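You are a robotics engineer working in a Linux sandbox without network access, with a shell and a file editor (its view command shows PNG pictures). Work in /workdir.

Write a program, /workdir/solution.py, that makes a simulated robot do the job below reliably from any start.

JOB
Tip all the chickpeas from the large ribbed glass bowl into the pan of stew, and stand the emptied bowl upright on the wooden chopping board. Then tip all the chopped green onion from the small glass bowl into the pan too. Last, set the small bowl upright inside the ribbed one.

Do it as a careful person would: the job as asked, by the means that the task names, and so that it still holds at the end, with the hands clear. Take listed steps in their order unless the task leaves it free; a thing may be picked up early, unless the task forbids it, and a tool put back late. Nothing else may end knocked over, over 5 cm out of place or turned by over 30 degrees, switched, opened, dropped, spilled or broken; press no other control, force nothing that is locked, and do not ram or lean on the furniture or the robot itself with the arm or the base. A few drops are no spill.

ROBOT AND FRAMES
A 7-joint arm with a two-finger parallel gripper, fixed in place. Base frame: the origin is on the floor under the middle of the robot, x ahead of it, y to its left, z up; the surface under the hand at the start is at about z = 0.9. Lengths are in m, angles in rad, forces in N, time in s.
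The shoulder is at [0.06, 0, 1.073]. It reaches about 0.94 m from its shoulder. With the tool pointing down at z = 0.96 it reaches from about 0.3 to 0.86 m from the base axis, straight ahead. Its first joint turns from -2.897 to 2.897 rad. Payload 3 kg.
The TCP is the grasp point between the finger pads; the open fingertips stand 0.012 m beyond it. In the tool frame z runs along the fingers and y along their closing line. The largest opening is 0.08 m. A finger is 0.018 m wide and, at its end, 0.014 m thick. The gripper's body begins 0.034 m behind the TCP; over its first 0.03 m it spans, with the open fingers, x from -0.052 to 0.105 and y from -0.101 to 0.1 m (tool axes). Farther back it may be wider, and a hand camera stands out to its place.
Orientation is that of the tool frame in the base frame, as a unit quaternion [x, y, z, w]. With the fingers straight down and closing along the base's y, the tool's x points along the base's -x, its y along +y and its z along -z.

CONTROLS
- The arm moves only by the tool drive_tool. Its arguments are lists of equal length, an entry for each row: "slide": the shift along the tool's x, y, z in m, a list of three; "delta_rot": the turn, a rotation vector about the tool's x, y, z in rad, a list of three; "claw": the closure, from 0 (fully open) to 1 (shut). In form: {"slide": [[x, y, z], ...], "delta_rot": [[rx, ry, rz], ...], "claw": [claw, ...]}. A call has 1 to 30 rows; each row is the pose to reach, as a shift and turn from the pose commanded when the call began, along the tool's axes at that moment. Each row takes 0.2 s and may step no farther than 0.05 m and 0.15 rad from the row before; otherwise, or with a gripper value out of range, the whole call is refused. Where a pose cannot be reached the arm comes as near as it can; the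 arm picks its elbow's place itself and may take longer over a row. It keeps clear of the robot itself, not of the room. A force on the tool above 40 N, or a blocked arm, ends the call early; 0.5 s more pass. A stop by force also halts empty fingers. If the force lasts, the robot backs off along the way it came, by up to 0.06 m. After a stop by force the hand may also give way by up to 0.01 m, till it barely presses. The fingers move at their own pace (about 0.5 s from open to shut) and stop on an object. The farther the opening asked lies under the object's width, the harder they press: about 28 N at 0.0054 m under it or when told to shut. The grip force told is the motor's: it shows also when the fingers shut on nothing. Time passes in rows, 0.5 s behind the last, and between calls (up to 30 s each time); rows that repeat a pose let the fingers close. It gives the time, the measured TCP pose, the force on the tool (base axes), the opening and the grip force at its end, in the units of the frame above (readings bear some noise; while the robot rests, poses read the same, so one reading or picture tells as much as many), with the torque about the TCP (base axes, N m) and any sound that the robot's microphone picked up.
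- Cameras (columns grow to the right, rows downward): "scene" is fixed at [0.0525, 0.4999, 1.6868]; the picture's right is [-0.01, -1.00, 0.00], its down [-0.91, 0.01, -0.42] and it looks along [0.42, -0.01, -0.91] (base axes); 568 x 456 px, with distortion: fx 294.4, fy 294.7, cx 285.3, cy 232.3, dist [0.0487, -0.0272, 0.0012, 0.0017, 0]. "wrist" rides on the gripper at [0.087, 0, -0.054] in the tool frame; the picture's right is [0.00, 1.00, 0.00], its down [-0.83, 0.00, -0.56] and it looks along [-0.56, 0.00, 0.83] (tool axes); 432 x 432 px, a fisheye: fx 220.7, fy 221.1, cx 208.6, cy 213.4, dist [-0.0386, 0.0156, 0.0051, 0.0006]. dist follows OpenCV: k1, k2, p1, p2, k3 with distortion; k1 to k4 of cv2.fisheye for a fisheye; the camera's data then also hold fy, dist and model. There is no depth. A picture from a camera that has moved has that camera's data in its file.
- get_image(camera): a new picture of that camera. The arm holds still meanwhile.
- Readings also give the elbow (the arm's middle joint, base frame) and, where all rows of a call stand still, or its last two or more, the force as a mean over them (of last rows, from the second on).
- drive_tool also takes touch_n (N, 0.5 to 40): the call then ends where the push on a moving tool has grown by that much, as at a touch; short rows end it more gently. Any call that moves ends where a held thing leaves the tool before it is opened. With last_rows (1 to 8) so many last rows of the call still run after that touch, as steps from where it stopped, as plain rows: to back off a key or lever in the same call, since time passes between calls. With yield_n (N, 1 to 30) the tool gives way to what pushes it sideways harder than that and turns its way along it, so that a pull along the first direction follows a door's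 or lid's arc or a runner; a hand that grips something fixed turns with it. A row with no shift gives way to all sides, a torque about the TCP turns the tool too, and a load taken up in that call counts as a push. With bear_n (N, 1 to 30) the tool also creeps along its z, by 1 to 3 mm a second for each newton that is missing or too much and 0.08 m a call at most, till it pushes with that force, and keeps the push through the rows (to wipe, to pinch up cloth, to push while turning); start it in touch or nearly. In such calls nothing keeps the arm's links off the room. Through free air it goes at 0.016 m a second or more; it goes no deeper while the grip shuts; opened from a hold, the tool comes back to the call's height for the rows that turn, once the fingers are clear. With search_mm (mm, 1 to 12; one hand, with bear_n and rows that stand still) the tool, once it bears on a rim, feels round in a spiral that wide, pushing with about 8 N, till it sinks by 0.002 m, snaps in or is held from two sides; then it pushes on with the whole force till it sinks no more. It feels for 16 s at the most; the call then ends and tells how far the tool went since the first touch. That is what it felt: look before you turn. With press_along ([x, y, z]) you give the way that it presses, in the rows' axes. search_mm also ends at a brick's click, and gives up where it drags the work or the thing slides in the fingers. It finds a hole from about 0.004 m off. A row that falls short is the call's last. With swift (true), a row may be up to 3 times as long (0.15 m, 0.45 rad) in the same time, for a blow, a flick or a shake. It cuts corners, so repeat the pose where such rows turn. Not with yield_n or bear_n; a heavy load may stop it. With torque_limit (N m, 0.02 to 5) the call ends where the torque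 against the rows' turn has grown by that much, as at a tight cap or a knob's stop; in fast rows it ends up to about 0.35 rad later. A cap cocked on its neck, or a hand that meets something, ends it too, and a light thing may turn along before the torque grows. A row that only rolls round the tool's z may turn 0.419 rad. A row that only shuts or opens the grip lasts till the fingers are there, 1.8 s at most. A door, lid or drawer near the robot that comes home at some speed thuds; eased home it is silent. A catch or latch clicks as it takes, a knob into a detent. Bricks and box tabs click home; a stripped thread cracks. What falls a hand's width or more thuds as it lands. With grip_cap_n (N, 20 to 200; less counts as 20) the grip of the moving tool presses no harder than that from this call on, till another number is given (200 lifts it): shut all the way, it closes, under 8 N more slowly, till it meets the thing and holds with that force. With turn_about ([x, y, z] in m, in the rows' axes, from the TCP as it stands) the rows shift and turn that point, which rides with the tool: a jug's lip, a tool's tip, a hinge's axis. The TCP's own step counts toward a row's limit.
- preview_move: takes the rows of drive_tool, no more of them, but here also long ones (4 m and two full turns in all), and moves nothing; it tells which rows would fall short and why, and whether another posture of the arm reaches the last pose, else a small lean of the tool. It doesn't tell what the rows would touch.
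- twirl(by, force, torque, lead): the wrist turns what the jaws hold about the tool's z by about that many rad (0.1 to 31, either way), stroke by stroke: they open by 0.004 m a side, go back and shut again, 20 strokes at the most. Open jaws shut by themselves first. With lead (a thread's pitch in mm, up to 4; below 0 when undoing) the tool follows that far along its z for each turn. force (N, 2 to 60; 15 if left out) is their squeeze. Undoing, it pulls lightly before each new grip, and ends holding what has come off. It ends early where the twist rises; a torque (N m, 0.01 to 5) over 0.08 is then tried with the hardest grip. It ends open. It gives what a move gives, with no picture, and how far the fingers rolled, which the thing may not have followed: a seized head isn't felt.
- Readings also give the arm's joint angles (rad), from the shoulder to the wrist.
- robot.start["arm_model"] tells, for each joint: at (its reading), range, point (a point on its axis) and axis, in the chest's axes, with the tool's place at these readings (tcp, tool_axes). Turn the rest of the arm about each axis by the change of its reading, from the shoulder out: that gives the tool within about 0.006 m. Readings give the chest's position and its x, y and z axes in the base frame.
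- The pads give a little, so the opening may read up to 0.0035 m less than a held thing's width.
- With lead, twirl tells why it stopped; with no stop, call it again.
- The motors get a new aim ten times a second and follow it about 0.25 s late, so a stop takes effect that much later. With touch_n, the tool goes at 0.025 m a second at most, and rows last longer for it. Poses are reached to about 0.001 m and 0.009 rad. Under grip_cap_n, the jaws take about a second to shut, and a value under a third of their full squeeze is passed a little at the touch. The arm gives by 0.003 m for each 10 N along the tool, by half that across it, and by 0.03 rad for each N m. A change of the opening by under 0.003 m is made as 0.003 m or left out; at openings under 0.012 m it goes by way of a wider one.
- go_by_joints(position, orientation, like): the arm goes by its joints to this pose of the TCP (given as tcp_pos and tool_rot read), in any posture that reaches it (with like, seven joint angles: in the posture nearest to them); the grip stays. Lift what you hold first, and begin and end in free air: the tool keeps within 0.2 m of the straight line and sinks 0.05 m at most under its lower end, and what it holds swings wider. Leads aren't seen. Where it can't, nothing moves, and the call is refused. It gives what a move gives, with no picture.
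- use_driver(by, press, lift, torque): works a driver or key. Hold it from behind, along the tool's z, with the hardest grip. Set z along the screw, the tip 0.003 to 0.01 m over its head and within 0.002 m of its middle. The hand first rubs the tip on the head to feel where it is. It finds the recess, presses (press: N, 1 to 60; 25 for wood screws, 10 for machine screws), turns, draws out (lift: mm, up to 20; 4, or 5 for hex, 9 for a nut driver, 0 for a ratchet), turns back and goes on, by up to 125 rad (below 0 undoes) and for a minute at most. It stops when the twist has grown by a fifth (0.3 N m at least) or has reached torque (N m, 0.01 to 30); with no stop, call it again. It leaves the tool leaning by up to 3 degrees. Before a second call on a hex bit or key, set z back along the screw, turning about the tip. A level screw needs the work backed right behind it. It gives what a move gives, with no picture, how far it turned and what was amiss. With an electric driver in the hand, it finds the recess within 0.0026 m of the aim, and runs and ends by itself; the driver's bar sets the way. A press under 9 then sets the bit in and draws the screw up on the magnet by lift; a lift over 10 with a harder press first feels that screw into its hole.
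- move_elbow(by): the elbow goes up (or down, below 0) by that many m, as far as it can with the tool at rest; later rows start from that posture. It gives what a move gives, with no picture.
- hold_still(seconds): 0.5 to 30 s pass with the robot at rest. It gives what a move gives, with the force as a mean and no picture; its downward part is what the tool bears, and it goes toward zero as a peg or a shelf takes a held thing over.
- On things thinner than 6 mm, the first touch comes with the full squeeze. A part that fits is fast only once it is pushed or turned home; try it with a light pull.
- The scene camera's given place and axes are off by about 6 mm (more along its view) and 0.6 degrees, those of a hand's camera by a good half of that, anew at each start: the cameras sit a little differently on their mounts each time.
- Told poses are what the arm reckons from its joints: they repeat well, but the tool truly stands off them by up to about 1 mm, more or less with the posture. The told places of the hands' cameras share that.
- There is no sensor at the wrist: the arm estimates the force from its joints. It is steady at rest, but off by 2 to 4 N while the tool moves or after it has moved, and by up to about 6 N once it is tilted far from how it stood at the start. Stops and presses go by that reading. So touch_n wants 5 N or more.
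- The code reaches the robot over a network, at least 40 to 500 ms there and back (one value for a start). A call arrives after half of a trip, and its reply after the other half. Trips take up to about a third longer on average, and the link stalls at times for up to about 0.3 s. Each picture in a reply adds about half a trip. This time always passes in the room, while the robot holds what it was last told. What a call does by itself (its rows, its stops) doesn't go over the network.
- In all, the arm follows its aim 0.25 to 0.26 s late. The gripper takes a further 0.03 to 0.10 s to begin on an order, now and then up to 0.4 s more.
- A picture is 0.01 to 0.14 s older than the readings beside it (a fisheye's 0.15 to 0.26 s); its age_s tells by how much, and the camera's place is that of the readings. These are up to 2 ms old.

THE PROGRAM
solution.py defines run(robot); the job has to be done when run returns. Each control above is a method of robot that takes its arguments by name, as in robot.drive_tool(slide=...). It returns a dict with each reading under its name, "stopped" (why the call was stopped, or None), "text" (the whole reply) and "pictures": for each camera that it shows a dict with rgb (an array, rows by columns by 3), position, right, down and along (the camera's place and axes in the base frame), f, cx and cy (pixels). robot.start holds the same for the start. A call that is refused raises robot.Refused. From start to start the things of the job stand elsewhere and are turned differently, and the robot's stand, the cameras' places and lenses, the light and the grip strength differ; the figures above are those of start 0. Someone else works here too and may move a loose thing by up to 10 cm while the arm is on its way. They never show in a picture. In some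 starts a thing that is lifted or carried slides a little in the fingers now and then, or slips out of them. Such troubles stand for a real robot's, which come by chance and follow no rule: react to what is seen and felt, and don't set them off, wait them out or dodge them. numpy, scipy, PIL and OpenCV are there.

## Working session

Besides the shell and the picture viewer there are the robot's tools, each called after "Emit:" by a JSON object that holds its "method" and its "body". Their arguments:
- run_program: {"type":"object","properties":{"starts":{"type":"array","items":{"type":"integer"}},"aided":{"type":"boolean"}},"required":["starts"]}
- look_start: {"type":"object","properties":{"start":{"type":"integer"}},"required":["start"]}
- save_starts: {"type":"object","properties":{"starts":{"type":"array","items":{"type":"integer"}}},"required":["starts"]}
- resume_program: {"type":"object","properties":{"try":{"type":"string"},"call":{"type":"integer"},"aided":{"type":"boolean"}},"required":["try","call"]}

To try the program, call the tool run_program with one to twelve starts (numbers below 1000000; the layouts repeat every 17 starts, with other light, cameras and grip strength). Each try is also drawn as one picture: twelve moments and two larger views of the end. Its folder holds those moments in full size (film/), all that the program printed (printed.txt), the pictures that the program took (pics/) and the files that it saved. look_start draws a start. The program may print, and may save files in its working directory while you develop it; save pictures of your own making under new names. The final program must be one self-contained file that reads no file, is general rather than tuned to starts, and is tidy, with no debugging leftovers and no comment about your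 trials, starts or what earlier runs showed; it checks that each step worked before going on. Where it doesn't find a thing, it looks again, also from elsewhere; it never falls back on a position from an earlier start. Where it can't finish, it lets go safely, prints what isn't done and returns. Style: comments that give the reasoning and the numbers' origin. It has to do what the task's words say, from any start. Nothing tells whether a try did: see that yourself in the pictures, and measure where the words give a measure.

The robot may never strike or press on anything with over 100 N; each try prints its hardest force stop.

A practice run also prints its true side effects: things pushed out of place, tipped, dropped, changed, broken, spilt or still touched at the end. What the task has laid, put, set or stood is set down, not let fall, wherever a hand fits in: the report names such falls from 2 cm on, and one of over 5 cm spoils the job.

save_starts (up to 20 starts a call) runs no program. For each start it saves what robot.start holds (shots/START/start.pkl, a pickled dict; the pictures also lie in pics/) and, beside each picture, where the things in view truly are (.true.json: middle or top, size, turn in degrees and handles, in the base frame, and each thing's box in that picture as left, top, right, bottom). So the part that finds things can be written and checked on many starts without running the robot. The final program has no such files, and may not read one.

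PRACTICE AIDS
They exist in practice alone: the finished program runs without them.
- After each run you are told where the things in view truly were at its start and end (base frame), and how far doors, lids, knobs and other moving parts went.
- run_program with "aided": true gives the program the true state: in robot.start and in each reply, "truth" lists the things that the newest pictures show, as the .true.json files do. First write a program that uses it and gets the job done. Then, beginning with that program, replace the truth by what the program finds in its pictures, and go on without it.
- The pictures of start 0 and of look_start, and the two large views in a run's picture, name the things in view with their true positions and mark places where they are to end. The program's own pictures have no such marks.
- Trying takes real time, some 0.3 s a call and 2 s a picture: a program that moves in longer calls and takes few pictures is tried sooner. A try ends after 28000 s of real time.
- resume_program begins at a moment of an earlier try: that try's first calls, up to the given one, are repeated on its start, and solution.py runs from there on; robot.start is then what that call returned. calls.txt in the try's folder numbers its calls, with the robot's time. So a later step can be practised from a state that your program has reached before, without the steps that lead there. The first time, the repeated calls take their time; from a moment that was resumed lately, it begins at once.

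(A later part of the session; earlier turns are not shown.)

Emit:
{"method": "run_program", "body": {"starts": [48,49,50,51,52,53,54,55], "aided": true}}

```text
start 48: the program ran to its end; ended at 279 s after 135 calls; force stops 0; side effects: none; picture: runs/043_start48/film.png
truly, at the start (base frame, m): ribbed glass bowl middle [0.281, 0.497, 0.963], turned -35.0 degrees; saute pan middle [0.612, 0.407, 0.966], turned -146.0 degrees; bamboo chopping board middle [0.179, 0.71, 0.911], turned -45.0 degrees; small glass bowl middle [0.082, 0.744, 0.946], turned -45.0 degrees; chickpea bowl top [0.281, 0.497, 0.928], turned -35.0 degrees; phone middle [-0.043, 0.535, 0.905], turned -43.0 degrees
truly, at the end (base frame, m): ribbed glass bowl middle [0.279, 0.5, 0.963], turned -34.0 degrees; saute pan middle [0.612, 0.407, 0.966], turned -146.0 degrees; bamboo chopping board middle [0.179, 0.71, 0.911], turned -45.0 degrees; small glass bowl middle [0.278, 0.495, 0.952], turned 25.0 degrees; chickpea bowl top [0.279, 0.5, 0.928], turned -34.0 degrees
truly, parts that move: pepper mill head turns from 0 (shut) to 360 (open) degrees: -0 at the start, -0 to -0 on the way, -0 at the end; hob power key slides from 0 (shut) to 2 (open) mm: -0 at the start, -0 to -0 on the way, -0 at the end; rear zone key slides from 0 (shut) to 2 (open) mm: -0 at the start, -0 to -0 on the way, -0 at the end; front zone key slides from 0 (shut) to 2 (open) mm: -0 at the start, -0 to -0 on the way, -0 at the end; plus key slides from 0 (shut) to 2 (open) mm: -0 at the start, -0 to -0 on the way, -0 at the end; minus key slides from 0 (shut) to 2 (open) mm: -0 at the start, -0 to -0 on the way, -0 at the end
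  # stew share 0.59 [0.68 0.45]
  # 67 128.2 SLID small  [-0.  1.  5.] tilt 20 z 0.974 open 0.0039
  # 68 131.2 SLID small  [-0.  0.  6.] tilt 20 z 1.073 open 0.0035
Trying again: the small bowl slides in the fingers.
  # stew share 0.27 [0.68 0.45]
  # 122 252.0 SLID small  [-0.  1.  5.] tilt 15 z 1.085 open 0.0035

start 49: the program ran to its end; ended at 181 s after 96 calls; force stops 0; side effects: none; picture: runs/043_start49/film.png
truly, at the start (base frame, m): ribbed glass bowl middle [0.317, 0.532, 0.963], turned -35.0 degrees; saute pan middle [0.647, 0.443, 0.966], turned -146.0 degrees; bamboo chopping board middle [0.214, 0.745, 0.911], turned -45.0 degrees; small glass bowl middle [0.117, 0.779, 0.946], turned -45.0 degrees; chickpea bowl top [0.317, 0.532, 0.928], turned -35.0 degrees; phone middle [-0.007, 0.57, 0.905], turned -43.0 degrees
truly, at the end (base frame, m): ribbed glass bowl middle [0.315, 0.531, 0.963], turned -17.0 degrees; saute pan middle [0.647, 0.443, 0.966], turned -146.0 degrees; bamboo chopping board middle [0.214, 0.745, 0.911], turned -45.0 degrees; small glass bowl middle [0.312, 0.529, 0.952], turned -165.0 degrees; chickpea bowl top [0.315, 0.531, 0.928], turned -17.0 degrees
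truly, parts that move: pepper mill head turns from 0 (shut) to 360 (open) degrees: -0 at the start, -0 to -0 on the way, -0 at the end; hob power key slides from 0 (shut) to 2 (open) mm: -0 at the start, -0 to -0 on the way, -0 at the end; rear zone key slides from 0 (shut) to 2 (open) mm: -0 at the start, -0 to -0 on the way, -0 at the end; front zone key slides from 0 (shut) to 2 (open) mm: -0 at the start, -0 to -0 on the way, -0 at the end; minus key slides from 0 (shut) to 2 (open) mm: -0 at the start, -0 to -0 on the way, -0 at the end; plus key slides from 0 (shut) to 2 (open) mm: -0 at the start, -0 to -0 on the way, -0 at the end
  # 1 1.0 out of reach row 1 (row 1: the arm would meet the robot's body; short by 0.01 m and 0.0 rad) [0.602, -0.478, 0.846, 1.82, 0.353, 1.648, 1.417]
  # stew share 0.32 [0.72 0.48]
  # stew share 0.37 [0.72 0.5 ]

start 50: the program ran to its end; ended at 199 s after 96 calls; force stops 0; side effects: none; picture: runs/043_start50/film.png
truly, at the start (base frame, m): ribbed glass bowl middle [0.281, 0.496, 0.963], turned -35.0 degrees; saute pan middle [0.612, 0.407, 0.966], turned -146.0 degrees; bamboo chopping board middle [0.179, 0.71, 0.911], turned -45.0 degrees; small glass bowl middle [0.082, 0.744, 0.946], turned -45.0 degrees; chickpea bowl top [0.281, 0.496, 0.928], turned -35.0 degrees; slotted wooden spatula middle [0.41, 0.473, 0.929], turned 48.0 degrees; hob power key middle [0.331, 0.28, 0.904], slid to -0.0 (shut 0.0, open 0.002)
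truly, at the end (base frame, m): ribbed glass bowl middle [0.28, 0.5, 0.963], turned -35.0 degrees; saute pan middle [0.612, 0.407, 0.966], turned -147.0 degrees; bamboo chopping board middle [0.179, 0.71, 0.911], turned -45.0 degrees; small glass bowl middle [0.281, 0.494, 0.952], turned -135.0 degrees; chickpea bowl top [0.28, 0.5, 0.928], turned -35.0 degrees
truly, parts that move: hob power key slides from 0 (shut) to 2 (open) mm: -0 at the start, -0 to -0 on the way, -0 at the end; pepper mill head turns from 0 (shut) to 360 (open) degrees: -0 at the start, -0 to -0 on the way, -0 at the end; rear zone key slides from 0 (shut) to 2 (open) mm: -0 at the start, -0 to -0 on the way, -0 at the end; front zone key slides from 0 (shut) to 2 (open) mm: -0 at the start, -0 to -0 on the way, -0 at the end; minus key slides from 0 (shut) to 2 (open) mm: -0 at the start, -0 to -0 on the way, -0 at the end; plus key slides from 0 (shut) to 2 (open) mm: -0 at the start, -0 to -0 on the way, -0 at the end
  # stew share 0.55 [0.68 0.45]
  # 68 132.8 SLID small  [ 1. -0.  4.] tilt 20 z 1.078 open 0.0036
  # stew share 0.26 [0.68 0.45]

start 51: the program ran to its end; ended at 197 s after 96 calls; force stops 0; side effects: none; picture: runs/043_start51/film.png
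truly, at the start (base frame, m): ribbed glass bowl middle [0.494, 0.118, 0.963], turned -112.0 degrees; saute pan middle [0.378, 0.724, 0.966], turned 34.0 degrees; bamboo chopping board middle [0.68, 0.265, 0.911], turned -122.0 degrees; small glass bowl middle [0.692, 0.367, 0.946], turned -122.0 degrees; silk flower bunch middle [0.009, 0.678, 1.044], turned 150.0 degrees
truly, at the end (base frame, m): ribbed glass bowl middle [0.489, 0.122, 0.963], turned -125.0 degrees; saute pan middle [0.378, 0.724, 0.966], turned 33.0 degrees; bamboo chopping board middle [0.68, 0.265, 0.911], turned -122.0 degrees; small glass bowl middle [0.488, 0.117, 0.952], turned -154.0 degrees; chickpea bowl top [0.489, 0.122, 0.928], turned -125.0 degrees
  # stew share 0.57 [0.31 0.67]
  # stew share 0.36 [0.31 0.68]

start 52: the program ran to its end; ended at 191 s after 95 calls; force stops 0; side effects: none; picture: runs/043_start52/film.png
truly, at the start (base frame, m): ribbed glass bowl middle [0.81, -0.121, 0.963], turned 11.0 degrees; saute pan middle [0.68, 0.445, 0.966], turned -11.0 degrees; bamboo chopping board middle [0.585, -0.048, 0.911], turned 1.0 degrees; small glass bowl middle [0.493, -0.095, 0.946], turned 1.0 degrees
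truly, at the end (base frame, m): ribbed glass bowl middle [0.806, -0.124, 0.963], turned -35.0 degrees; saute pan middle [0.68, 0.445, 0.966], turned -12.0 degrees; bamboo chopping board middle [0.585, -0.048, 0.911], turned 1.0 degrees; small glass bowl middle [0.804, -0.121, 0.952], turned 76.0 degrees; chickpea bowl top [0.806, -0.124, 0.928], turned -35.0 degrees
  # stew share 0.57 [0.59 0.46]
  # stew share 0.47 [0.59 0.46]

start 53: the program ran to its end; ended at 271 s after 138 calls; force stops 0; side effects: none; picture: runs/043_start53/film.png
truly, at the start (base frame, m): ribbed glass bowl middle [0.791, -0.264, 0.963], turned 6.0 degrees; saute pan middle [0.68, 0.345, 0.966], turned -11.0 degrees; bamboo chopping board middle [0.573, -0.172, 0.911], turned -4.0 degrees; small glass bowl middle [0.477, -0.211, 0.946], turned -4.0 degrees
truly, at the end (base frame, m): ribbed glass bowl middle [0.792, -0.257, 0.963], turned -20.0 degrees; saute pan middle [0.68, 0.345, 0.966], turned -12.0 degrees; bamboo chopping board middle [0.573, -0.172, 0.911], turned -4.0 degrees; small glass bowl middle [0.787, -0.251, 0.952], turned 105.0 degrees; chickpea bowl top [0.792, -0.257, 0.928], turned -20.0 degrees
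  # stew share 0.64 [0.59 0.36]
  # 73 135.7 SLID small  [-0.  0.  7.] tilt 19 z 1.075 open 0.0034
  # 74 138.1 SLID small  [0. 0. 7.] tilt 20 z 1.069 open 0.0031
  # stew share 0.40 [0.59 0.36]
Trying again: the small bowl slides in the fingers.
  # stew share 0.44 [0.59 0.36]
  # 125 243.2 SLID small  [ 0. -0.  5.] tilt 15 z 1.083 open 0.0034

start 54: the program ran to its end; ended at 207 s after 95 calls; force stops 0; side effects: none; picture: runs/043_start54/film.png
truly, at the start (base frame, m): ribbed glass bowl middle [0.281, 0.567, 0.963], turned -35.0 degrees; saute pan middle [0.612, 0.478, 0.966], turned -146.0 degrees; bamboo chopping board middle [0.179, 0.78, 0.911], turned -45.0 degrees; small glass bowl middle [0.082, 0.815, 0.946], turned -45.0 degrees; chickpea bowl top [0.281, 0.567, 0.928], turned -35.0 degrees; pepper mill head middle [0.711, 0.114, 1.177], turned to -0.0 degrees (shut 0.0, open 360.0); front zone key middle [0.396, 0.286, 0.904], slid to -0.0 (shut 0.0, open 0.002); rear zone key middle [0.363, 0.318, 0.904], slid to -0.0 (shut 0.0, open 0.002); minus key middle [0.467, 0.215, 0.904], slid to -0.0 (shut 0.0, open 0.002); hob power key middle [0.331, 0.351, 0.904], slid to -0.0 (shut 0.0, open 0.002); plus key middle [0.498, 0.184, 0.904], slid to -0.0 (shut 0.0, open 0.002); lid middle [0.714, 0.231, 0.986], turned -165.0 degrees; balsamic vinegar bottle stopper middle [0.863, 0.261, 1.193], turned -45.0 degrees; pepper mill middle [0.711, 0.114, 1.025], turned -45.0 degrees; slotted wooden spatula middle [0.41, 0.543, 0.929], turned 48.0 degrees; salt jar middle [0.714, 0.231, 0.945], turned -165.0 degrees
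truly, at the end (base frame, m): ribbed glass bowl middle [0.279, 0.57, 0.963], turned 10.0 degrees; saute pan middle [0.612, 0.478, 0.966], turned -147.0 degrees; bamboo chopping board middle [0.179, 0.78, 0.911], turned -45.0 degrees; small glass bowl middle [0.279, 0.57, 0.952], turned -99.0 degrees; chickpea bowl top [0.279, 0.57, 0.928], turned 10.0 degrees
truly, parts that move: pepper mill head turns from 0 (shut) to 360 (open) degrees: -0 at the start, -0 to -0 on the way, -0 at the end; front zone key slides from 0 (shut) to 2 (open) mm: -0 at the start, -0 to -0 on the way, -0 at the end; rear zone key slides from 0 (shut) to 2 (open) mm: -0 at the start, -0 to -0 on the way, -0 at the end; minus key slides from 0 (shut) to 2 (open) mm: -0 at the start, -0 to -0 on the way, -0 at the end; hob power key slides from 0 (shut) to 2 (open) mm: -0 at the start, -0 to -0 on the way, -0 at the end; plus key slides from 0 (shut) to 2 (open) mm: -0 at the start, -0 to -0 on the way, -0 at the end
  # stew share 0.62 [0.68 0.52]
  # first drift small bowl [-2. -2. 10.] 0.46
  # stew share 0.38 [0.68 0.52]

start 55: the program ran to its end; ended at 185 s after 96 calls; force stops 0; side effects: none; picture: runs/043_start55/film.png
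truly, at the start (base frame, m): ribbed glass bowl middle [0.5, 0.102, 0.963], turned -80.0 degrees; saute pan middle [0.67, -0.195, 0.966], turned 169.0 degrees; bamboo chopping board middle [0.578, 0.325, 0.911], turned -90.0 degrees; small glass bowl middle [0.534, 0.418, 0.946], turned -90.0 degrees; chickpea bowl top [0.5, 0.102, 0.928], turned -80.0 degrees
truly, at the end (base frame, m): ribbed glass bowl middle [0.499, 0.099, 0.963], turned 130.0 degrees; saute pan middle [0.67, -0.195, 0.966], turned 168.0 degrees; bamboo chopping board middle [0.579, 0.325, 0.911], turned -90.0 degrees; small glass bowl middle [0.499, 0.097, 0.952], turned -149.0 degrees; chickpea bowl top [0.499, 0.099, 0.928], turned 130.0 degrees
truly, parts that move: pepper mill head turns from 0 (shut) to 360 (open) degrees: -0 at the start, -0 to -0 on the way, -0 at the end; hob power key slides from 0 (shut) to 2 (open) mm: -0 at the start, -0 to -0 on the way, -0 at the end; rear zone key slides from 0 (shut) to 2 (open) mm: -0 at the start, -0 to -0 on the way, -0 at the end; front zone key slides from 0 (shut) to 2 (open) mm: -0 at the start, -0 to -0 on the way, -0 at the end; minus key slides from 0 (shut) to 2 (open) mm: -0 at the start, -0 to -0 on the way, -0 at the end; plus key slides from 0 (shut) to 2 (open) mm: -0 at the start, -0 to -0 on the way, -0 at the end
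  # stew share 0.57 [ 0.75 -0.21]
  # stew share 0.44 [ 0.75 -0.21]
```

```bash
cd /workdir; ls; cat dev/build.sh; wc -l dev/p*.py; cat dev/p0_head.py dev/p1_plan.py
```

```text
__pycache__
dev
dev_bak_1
dev_bak_2
pics
runs
shots
solution.py
start0
#!/bin/bash
cd /workdir; cat dev/p0_head.py dev/p1_plan.py dev/p2_arm.py dev/p3_see.py dev/p4_job.py "$@" > solution.py; python -m py_compile solution.py && wc -l solution.py
  128 dev/p0_head.py
  344 dev/p1_plan.py
   95 dev/p2_arm.py
   60 dev/p3_old.py
  257 dev/p3_see.py
  343 dev/p4_job.py
 1227 total
from dataclasses import dataclass

import cv2
import numpy as np
from scipy import ndimage
from scipy.spatial.transform import Rotation

UP = np.array([0.0, 0.0, 1.0])
DOWN = np.diag([-1.0, 1.0, -1.0])  # the tool's axes, fingers straight down

# Heights and sizes of the things, in m.
COUNTER_Z = 0.900
BOARD_Z = 0.922
BOARD_SIZE = (0.751, 0.457)
PAN_RADIUS = 0.148
PAN_RIM_Z = 0.985
STEW_Z = 0.94
STEW_RADIUS = 0.135
HANDLE_Z = 1.03   # the pan's long handle, which ends 0.38 m from its middle
HERBS_Z = 0.955   # the body of the heap of herbs; single leaves stand a little higher
NEST_Z = 0.928    # the ribbed bowl's floor


# Colours as ranges of redness and yellowness, the log ratios R/G and G/B against the white counter.
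WOOD = ((0.18, 0.48), (0.50, 1.00))
STEW = ((0.55, 2.00), (0.30, 2.00))
HANDLE = ((0.10, 0.40), (0.00, 0.40))
HERBS = ((-1.00, -0.15), (0.40, 2.00))
CHICKPEAS = ((0.33, 0.60), (0.76, 2.00))
ONION = ((-0.12, 0.07), (0.30, 0.62))


@dataclass(frozen=True)
class Bowl:
    """A bowl's shape and looks, and how it is pinched: both are wider than the jaws open."""
    name: str
    outline: tuple      # (radius, depth under the rim) of the outside, rim first
    ring: tuple         # radius and half width of the dark ring that the rim shows from above
    lines: tuple        # (radius, depth) of the circles that show when it is in the fingers
    food: tuple         # colour of what it holds
    food_depth: float   # top of the food under the rim
    lean: float         # the wall's lean where the pads sit
    grip_radius: float  # middle of the wall at the TCP
    grip_depth: float   # TCP under the rim; the fingertips stay just above the food
    gap: float          # opening with which the fingers straddle the wall
    lean_back: float    # carried with the far rim raised by this much, so that a jolt throws no food over it
    pour_tilt: float    # 15 degrees past the tilt at which the wall sheds the last of the food

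    @property
    def radius(self):
        return self.outline[0][0]

    @property
    def height(self):
        return self.outline[-1][1]


RIBBED = Bowl("ribbed bowl", ((0.079, 0.0), (0.070, 0.030), (0.060, 0.052), (0.046, 0.070), (0.030, 0.081)),
              ring=(0.0783, 0.0015), lines=((0.0745, 0.0005), (0.078, 0.0)), food=CHICKPEAS, food_depth=0.04,
              lean=np.radians(19), grip_radius=0.0698, grip_depth=0.025, gap=0.030,
              lean_back=0.0, pour_tilt=np.radians(116))
SMALL = Bowl("small bowl", ((0.052, 0.0), (0.051, 0.010), (0.043, 0.024), (0.036, 0.036), (0.025, 0.047)),
             ring=(0.0468, 0.002), lines=((0.0505, 0.0), (0.043, 0.007), (0.0475, 0.011)), food=ONION, food_depth=0.025,
             lean=np.radians(20), grip_radius=0.0455, grip_depth=0.011, gap=0.026,
             lean_back=np.radians(20), pour_tilt=np.radians(122))


class Trouble(Exception):
    """A step did not work; the message says which."""


# ---------------------------------------------------------------- geometry

def turn(vector):
    """Rotation matrices for rotation vectors of any batch shape."""
    vector = np.asarray(vector, float)
    return Rotation.from_rotvec(vector.reshape(-1, 3)).as_matrix().reshape(vector.shape + (3,))


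def turn_vector(matrix):
    return Rotation.from_matrix(matrix.reshape(-1, 3, 3)).as_rotvec().reshape(matrix.shape[:-1])


def about_z(angle):
    return turn(np.asarray(angle, float)[..., None] * UP)


def heading(angle):
    angle = np.asarray(angle, float)
    return np.stack([np.cos(angle), np.sin(angle), 0 * angle], -1)


def apply(matrix, vector):
    return (matrix @ np.asarray(vector, float)[..., None])[..., 0]


def transposed(matrix):
    return np.swapaxes(matrix, -1, -2)


def wrapped(angle, middle=0.0):
    return (angle - middle + np.pi) % (2 * np.pi) - np.pi + middle


def at_height(point, z):
    return np.array([point[0], point[1], z])


def distance(a, b):
    return np.linalg.norm(a - b, axis=-1)


def combinations(*choices):
    return [c.ravel() for c in np.meshgrid(*choices, indexing="ij")]


def grip_in_bowl(bowl, hand):
    """Tool pose in the bowl's frame (origin mid-rim, x towards the grip); hand = +-1 is the camera's side."""
    s, c = np.sin(bowl.lean), np.cos(bowl.lean)
    z = np.array([-s, 0.0, -c])
    y = hand * np.array([c, 0.0, -s])
    return np.array([bowl.grip_radius, 0.0, -bowl.grip_depth]), np.column_stack([np.cross(y, z), y, z])


def rings(outline, count=12):
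    """Points round a bowl, in its frame."""
    around = heading(np.arange(count) * 2 * np.pi / count)
    return np.concatenate([radius * around - depth * UP for radius, depth in outline])


# ---------------------------------------------------------------- planning

SHOULDER_XY = np.array([0.06, 0.0, 0.0])
POLE_XY = np.array([-0.16, 0.172])  # the camera pole on the robot's own stand
TALL_Z = 1.25                       # over the tallest kitchen things (bottles, 0.335 m)
ROLL_MIDDLE = -np.pi / 4            # middle of the last joint's range
UNFIT = 1000.0                      # the cost from which a plan must not be run

# Corners of the gripper's body and of the hand camera, in the tool's frame.
HAND_POINTS = np.array(
    [(x, y, z) for x in (-0.03, 0.03) for y in (-0.101, -0.05, 0.0, 0.05, 0.101) for z in (-0.034, -0.10)]
    + [(x, y, z) for x, z in ((0.07, -0.034), (0.105, -0.034), (0.125, -0.08), (-0.052, -0.05))
       for y in (-0.025, 0.025)])


class Path:
    """A batch of tool paths: positions (candidates, steps, 3) and rotations (candidates, steps, 3, 3)."""

    def __init__(self, p, R):
        shape = np.broadcast_shapes(p.shape[:-1], R.shape[:-2])
        self.p, self.R = np.broadcast_to(p, shape + (3,)), np.broadcast_to(R, shape + (3, 3))

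    def __add__(self, other):
        return Path(np.concatenate([self.p, other.p], -2), np.concatenate([self.R, other.R], -3))

    def __getitem__(self, index):
        return Path(self.p[index], self.R[index])

    @property
    def end(self):
        return self.p[..., -1, :], self.R[..., -1, :, :]


def straight(start, goal, steps=4):
    s = np.arange(1, steps + 1)[:, None] / steps
    (p0, R0), (p1, R1) = start, goal
    swing = turn_vector(transposed(R0) @ R1)
    return Path(p0[..., None, :] + s * (p1 - p0)[..., None, :], R0[..., None, :, :] @ turn(s * swing[..., None, :]))


def sweep(start, goal, steps=14):
    """An arc round the shoulder.  The tool's yaw goes the way that the last joint allows, and apart
    from its lean, so a bowl that is level at both ends is level all the way."""
    def split(p, R):
        x, y = p[..., 0] - SHOULDER_XY[0], p[..., 1]
        azimuth, M = np.arctan2(y, x), R @ DOWN
        yaw = np.arctan2(M[..., 1, 0] - M[..., 0, 1], M[..., 0, 0] + M[..., 1, 1])
        values = azimuth, np.hypot(x, y), p[..., 2], wrapped(azimuth - yaw, ROLL_MIDDLE)
        return np.stack(np.broadcast_arrays(*values), -1), turn_vector(about_z(-yaw) @ M)

    s = np.arange(1, steps + 1)[:, None] / steps
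    polar, lean = (a[..., None, :] + s * (b - a)[..., None, :] for a, b in zip(split(*start), split(*goal)))
    azimuth, reach, z, roll = np.moveaxis(polar, -1, 0)
    return Path(SHOULDER_XY + reach[..., None] * heading(azimuth) + z[..., None] * UP,
                about_z(azimuth - roll) @ turn(lean) @ DOWN)


class Kinematics:
    """The arm's model.  Rows are tracked with least joint motion, which `follow` reproduces."""

    def __init__(self, start):
        model, chest = start["arm_model"], np.array(start["chest position"])
        self.at, self.range = np.array(model["at"]), np.array(model["range"])
        self.points, self.tcp = np.array(model["point"]) + chest, np.array(model["tcp"]) + chest
        self.axes = np.array(model["axis"]) / np.linalg.norm(model["axis"], axis=1)[:, None]
        self.tool = np.array(model["tool_axes"]).T

    def forward(self, q):
        R, t = np.tile(np.eye(3), (len(q), 1, 1)), np.zeros((len(q), 3))
        points, axes = [], []
        for i in range(7):
            points.append(R @ self.points[i] + t)
            axes.append(R @ self.axes[i])
            R = R @ turn((q[:, i] - self.at[i])[:, None] * self.axes[i])
            t = points[-1] - R @ self.points[i]
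        return R @ self.tcp + t, R @ self.tool, np.stack(points, 1), np.stack(axes, 1)

    def follow(self, q, path):
        """Joint angles, joint points and axes, and the miss in m, at each step of each path."""
        q = np.broadcast_to(q, (len(path.p), 7))
        p, R, points, axes = self.forward(q)
        trace = []
        for k in range(path.p.shape[1]):
            for _ in range(3):
                error = np.hstack([path.p[:, k] - p, turn_vector(path.R[:, k] @ transposed(R))])
                Jt = np.concatenate([np.cross(axes, p[:, None] - points), axes], 2)
                step = apply(Jt, np.linalg.solve(transposed(Jt) @ Jt + 2e-4 * np.eye(6), error[..., None])[..., 0])
                q = q + step / np.maximum(1, np.abs(step).max(1, keepdims=True) / 0.5)
                p, R, points, axes = self.forward(q)
            trace.append((q, points, axes, np.linalg.norm(path.p[:, k] - p, axis=1)))
        return [np.stack(column, 1) for column in zip(*trace)]


CELL = 0.01
GRID = np.arange(-1.2, 1.2, CELL)
GRID_XY = np.stack(np.meshgrid(GRID, GRID, indexing="ij"), -1)


def disc(centre, radius):
    return np.linalg.norm(GRID_XY - np.asarray(centre)[:2], axis=-1) <= radius


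def cell_values(grid, points):
    index = np.clip(np.rint((points[..., :2] - GRID[0]) / CELL).astype(int), 0, len(GRID) - 1)
    return grid[index[..., 0], index[..., 1]]


class Room:
    """What the arm must keep off.  `top` holds the heights of the things that were seen.  Outside the
    work area (robot, board, pan and what lies between them) anything up to TALL_Z may stand."""
    LINK_RADIUS = 0.065

    def __init__(self, top, work_area):
        self.near_top, self.far_top = (
            cv2.dilate(top, cv2.getStructuringElement(cv2.MORPH_ELLIPSE, (n, n))) for n in (3, 15))
        hull = np.zeros(top.shape, np.uint8)
        cv2.fillConvexPoly(hull, cv2.convexHull(cv2.findNonZero((work_area | disc((0, 0), 0.25)).astype(np.uint8))), 1)
        self.outside = (ndimage.distance_transform_edt(1 - hull) - ndimage.distance_transform_edt(hull)) * CELL

    def cost(self, hand, links):
        """Cost per candidate of hand points and link centres, each (candidates, steps, n, 3)."""
        cost = 0.0
        for points, radius, top, wish in ((hand, 0.0, self.near_top, 0.02), (links, self.LINK_RADIUS, self.far_top, 0.05)):
            low = points[..., 2] - radius
            clear = (low - cell_values(top, points)).min((1, 2))
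            stray = np.minimum(cell_values(self.outside, points) + radius, TALL_Z - low).max((1, 2))
            pole = (np.linalg.norm(points[..., :2] - POLE_XY, axis=-1) - radius).min((1, 2))
            cost = (cost + UNFIT * ((clear < 0) | (pole < 0.04)) + 4 * shortfall(clear, wish) + 4 * shortfall(pole, 0.12)
                    + (np.maximum(stray, 0) / 0.035) ** 2)
        return cost


def shortfall(value, wish):
    """0 where the value is as large as wished, rising to 1 where it is 0."""
    return np.maximum(1 - value / wish, 0) ** 2


def path_cost(arm, room, path, q=None, load=None):
    """How awkward or risky each path is, and the postures in which they end.
    `load` holds points of a carried bowl in the tool's frame."""
    q = arm.joints if q is None else q
    Q, joints, axes, miss = arm.kinematics.follow(q, path)
    low, high = arm.kinematics.range.T
    low, high = low.copy(), high.copy()
    low[3] = 0.47   # here the elbow is straight
    high[5] = 2.7   # folded further, the hand brings its load against the forearm
    margin = np.minimum(Q - low, high - Q).min(1)
    travel = np.abs(np.diff(Q, axis=1, prepend=np.broadcast_to(q, Q[:, 0].shape)[:, None])).sum((1, 2))
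    cost = (UNFIT * ((miss.max(1) > 0.004) | (margin.min(1) < 0.06))
            + 8 * shortfall(margin, 0.5).sum(1) + 0.12 * travel)

    shoulder, elbow, wrist = joints[:, :, 1], joints[:, :, 3], joints[:, :, 5]
    links = [(shoulder + elbow) / 2, elbow + 0.04 * axes[:, :, 3], elbow - 0.04 * axes[:, :, 3]]
    links += [elbow + s * (wrist - elbow) for s in (0.25, 0.5, 0.75, 1.0)]
    links += [wrist + 0.06 * axes[:, :, 5] - back * axes[:, :, 4] for back in (0.0, 0.1)]  # the forearm's side plate
    links += [path.p - back * path.R[..., 2] for back in (0.13, 0.19, 0.25)]
    local = HAND_POINTS if load is None else np.vstack([HAND_POINTS, load])
    hand = path.p[:, :, None] + local @ transposed(path.R)
    return cost + room.cost(hand, np.stack(links, 2)), Q[:, -1]


def cheapest(arm, paths, cost, what):
    """Index of the cheapest path that the robot, which also knows its own body, finds within reach."""
    for best in np.argsort(cost)[:12]:
        if cost[best] < UNFIT and arm.can_follow(paths[best]):
            return best
    raise Trouble(f"there is no safe way to {what}")


class Hold:
    """A bowl in the fingers: the tool's pose p, R in the bowl's frame.

    A drift is the bowl's turn about the tool's x (sag) and y (swivel) and its slide along z.  It counts
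    from the one that shows right after the pinch, which is the error of the camera and of the grasp."""

    def __init__(self, bowl, hand, lean_back):
        self.bowl, self.hand, self.lean_back = bowl, hand, lean_back
        self.pinch, self.R = grip_in_bowl(bowl, hand)
        self.first_drift = self.drift = np.zeros(3)
        self.first_opening = bowl.gap
        self.in_sight = True

    def sag(self, opening):
        """A sagging bowl pries the jaws apart, with about half the pads' length as its lever."""
        return max(opening - self.first_opening, 0) / 0.015

    def drifted(self, points, drift):
        """Points of the bowl in the tool's frame, for one drift or a batch."""
        return (points - self.pinch) @ self.R @ transposed(turn(drift * [1, 1, 0])) + (drift * UP)[..., None, :]

    @property
    def slide(self):
        return self.drift[2] - self.first_drift[2]

    @property
    def p(self):
        """It follows the foot.  The few degrees of turn are left out: the bowl rights itself when let go."""
        before, now = self.drifted(-self.bowl.height * UP[None], np.array([self.first_drift, self.drift]))[:, 0]
        return self.pinch - self.R @ (now - before)

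    def tool_pose(self, rim_centre, attitude):
        return rim_centre + apply(attitude, self.p), attitude @ self.R

    def bowl_pose(self, p, R):
        attitude = R @ self.R.T
        return p - apply(attitude, self.p), attitude

    def rolled(self, pose, share=1.0):
        """The tool's pose once the bowl has rolled on its foot's edge by this share of its lean back."""
        p, R = pose
        radius, depth = self.bowl.outline[-1]
        edge = ([radius, 0, -depth] - self.p) @ self.R
        turned = R @ turn(share * self.lean_back * self.R[1])
        return p + (R - turned) @ edge, turned

    def in_tool(self, outline, count):
        return (rings(outline, count) - self.p) @ self.R

    @property
    def load(self):
        return self.in_tool(self.bowl.outline[::2], 8)


SIDES = np.arange(24) * np.pi / 12  # the sides of a bowl from which it may be held
POUR_STEPS = 12
CARRY_Z = HANDLE_Z + 0.02  # a carried bowl's foot passes over the pan's handle and the other bowl
LIFT = CARRY_Z - BOARD_Z
ON_BOARD = 0.5             # this share of the lean back leaves 0.01 m between the hand and the board
STAND_OFF = 0.09           # from this far back along the fingers the camera sees all of the rim


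def pour_paths(hold, pan):
    """Ways to tip the bowl over the pan, from level to its full tilt, and what each costs in itself.

    The food leaves over the rim at least a quarter turn from the fingers.  The lip stays 0.02 m over
    the pan's rim and short of its middle, as the food flies on a little; for a far pan it may also
    lie up to 0.045 m nearer to the robot."""
    bowl = hold.bowl
    side, lip, nearer = combinations(SIDES, np.radians(np.arange(90, 271, 22.5)), [0.0, 0.025, 0.045])
    flow = heading(side + lip)
    outward = (pan - SHOULDER_XY) * [1, 1, 0]
    landing = at_height(pan, PAN_RIM_Z + 0.02) - nearer[:, None] * outward / np.linalg.norm(outward)
    tilt = np.linspace(0, bowl.pour_tilt, POUR_STEPS)
    radius, depth = np.array(bowl.outline).T
    belly = (np.outer(np.cos(tilt), depth) + np.outer(np.sin(tilt), radius - bowl.radius)).max(1)
    belly[0] = max(belly[0], CARRY_Z + bowl.height - PAN_RIM_Z - 0.02)
    ahead = bowl.radius * np.maximum(np.cos(tilt) - np.cos(np.pi / 4), 0) - 0.03
    lip_point = landing[:, None] + ahead[:, None] * flow[:, None] + belly[:, None] * UP
    tipped = turn(tilt[:, None] * np.cross(UP, flow)[:, None])
    rim_centre = lip_point - bowl.radius * apply(tipped, flow[:, None])
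    p, R = hold.tool_pose(rim_centre, tipped @ about_z(side)[:, None])
    # Past the level the hand and wrist hang lower than the lip: the bowl rises to keep them over the pan.
    lowest = np.minimum((R[..., 2, :] @ HAND_POINTS.T).min(-1), -0.25 * R[..., 2, 2] - Room.LINK_RADIUS - 0.02)
    rise = np.maximum(PAN_RIM_Z + 0.025 - p[..., 2] - lowest, 0)
    return Path(p + rise[..., None] * UP, R), (nearer / 0.03) ** 2 + 0.5 * np.sin(lip) ** 2 + rise.max(1) / 0.04


def pour_options(arm, room, hold, pan, start, q):
    """Each carry to the pan with its pour, from a lifted bowl, and their costs."""
    pours, cost = pour_paths(hold, pan)
    paths = sweep(start, hold.rolled((pours.p[:, 0], pours.R[:, 0]))) + pours
    return paths, cost + path_cost(arm, room, paths, q, hold.load)[0]


def plan_pour(arm, room, hold, pan):
    paths, cost = pour_options(arm, room, hold, pan, arm.pose, arm.joints)
    path = paths[cheapest(arm, paths, cost, f"tip the {hold.bowl.name}")]
    return path[:-POUR_STEPS], path[-POUR_STEPS:]


def backed_off(pose, length):
    p, R = pose
    return p - length * R[..., 2], R


def raised(pose, height):
    return pose[0] + height * UP, pose[1]


def drawn_in(pose, reach):
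    """The pose moved towards the shoulder's axis till it is no further than `reach` from it."""
    p, R = pose
    outward = (p - SHOULDER_XY) * [1, 1, 0]
    return p - outward * np.maximum(1 - reach / np.linalg.norm(outward, axis=-1, keepdims=True), 0), R


def lift_off(hold, grasp):
    """Back on the foot's edge, then up; the rest of the lean comes as the hand gains room for it."""
    standing, leaning = hold.rolled(grasp, ON_BOARD), hold.rolled(grasp)
    clear, lifted = raised(leaning, 0.025), drawn_in(raised(leaning, LIFT), 0.8)  # the arm's reach at that height
    return straight(grasp, standing, 2) + straight(standing, clear, 2) + straight(clear, lifted)


def plan_grasp(arm, room, bowl, centre, pan):
    """The hold and the tool's pose for the pinch, chosen with the pour that has to follow in mind.
    The bowl goes without its lean back only where there is no good way with it."""
    options, paths, costs = [], [], []
    for hand, lean_back in zip(*combinations((1, -1), np.unique([0, bowl.lean_back]))):
        hold = Hold(bowl, hand, lean_back)
        grasp = hold.tool_pose(centre, about_z(SIDES))
        above = backed_off(grasp, STAND_OFF)
        path = sweep(arm.pose, above) + straight(above, grasp) + lift_off(hold, grasp)
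        cost, q = path_cost(arm, room, path)
        cost += 20 * (lean_back < bowl.lean_back)
        best = np.argmin(cost)
        costs += list(cost + pour_options(arm, room, hold, pan, path[best].end, q[best])[1].min())
        paths += [path[k] for k in range(len(SIDES))]
        options += [(hold, pose) for pose in zip(*grasp)]
    return options[cheapest(arm, paths, costs, f"take and tip the {bowl.name}")]


def plan_set_down(arm, room, hold, foot_centres, attitudes, leaning):
    """The carry to above the cheapest of these bowl poses, and that pose's rim centre and attitude.
    It lands with the share `leaning` of its lean back, and is rolled into that pose."""
    rim_centres = foot_centres + hold.bowl.height * attitudes[..., 2]
    down = hold.tool_pose(rim_centres, attitudes)
    landing = hold.rolled(down, leaning)
    carries = sweep(arm.pose, raised(landing, LIFT))
    paths = carries + straight(raised(landing, LIFT), landing) + straight(landing, down, 2)
    best = cheapest(arm, paths, path_cost(arm, room, paths)[0], f"set the {hold.bowl.name} down")
    return carries[best], rim_centres[best], attitudes[best]


CAMERA_IN_TOOL = np.array([0.087, 0.0, -0.054])
CAMERA_PITCH = np.arctan2(0.56, 0.83)
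LOOK_HEIGHT = 0.2  # about 1 mm a pixel, with a bowl that was moved by 0.1 m still in view


def plan_look(arm, room, target, load=None, turned_from=None):
    """A path that puts the hand camera straight above the target, where a glass rim shows best.
    With `turned_from`, the tool ends well turned from that orientation."""
    yaw, pitch, roll = combinations(SIDES, np.radians([12, 22, 32]), np.radians([-22, -11, 0, 11, 22]))
    R = about_z(yaw) @ turn(np.outer(roll, [1, 0, 0])) @ DOWN @ turn(np.outer(CAMERA_PITCH - pitch, [0, 1, 0]))
    paths = sweep(arm.pose, (target + LOOK_HEIGHT * UP - R @ CAMERA_IN_TOOL, R))
    cost = path_cost(arm, room, paths, load=load)[0] + 3 * (pitch - np.radians(15)) ** 2 + 3 * roll ** 2
    if turned_from is not None:
        cost += 4 * np.maximum(R[:, :, 1] @ turned_from[:, 1] + 0.5, 0)
    return paths[cheapest(arm, paths, cost, "look from above")]


def azimuth_of(point):
    return float(np.arctan2(point[1], point[0] - SHOULDER_XY[0]))
```

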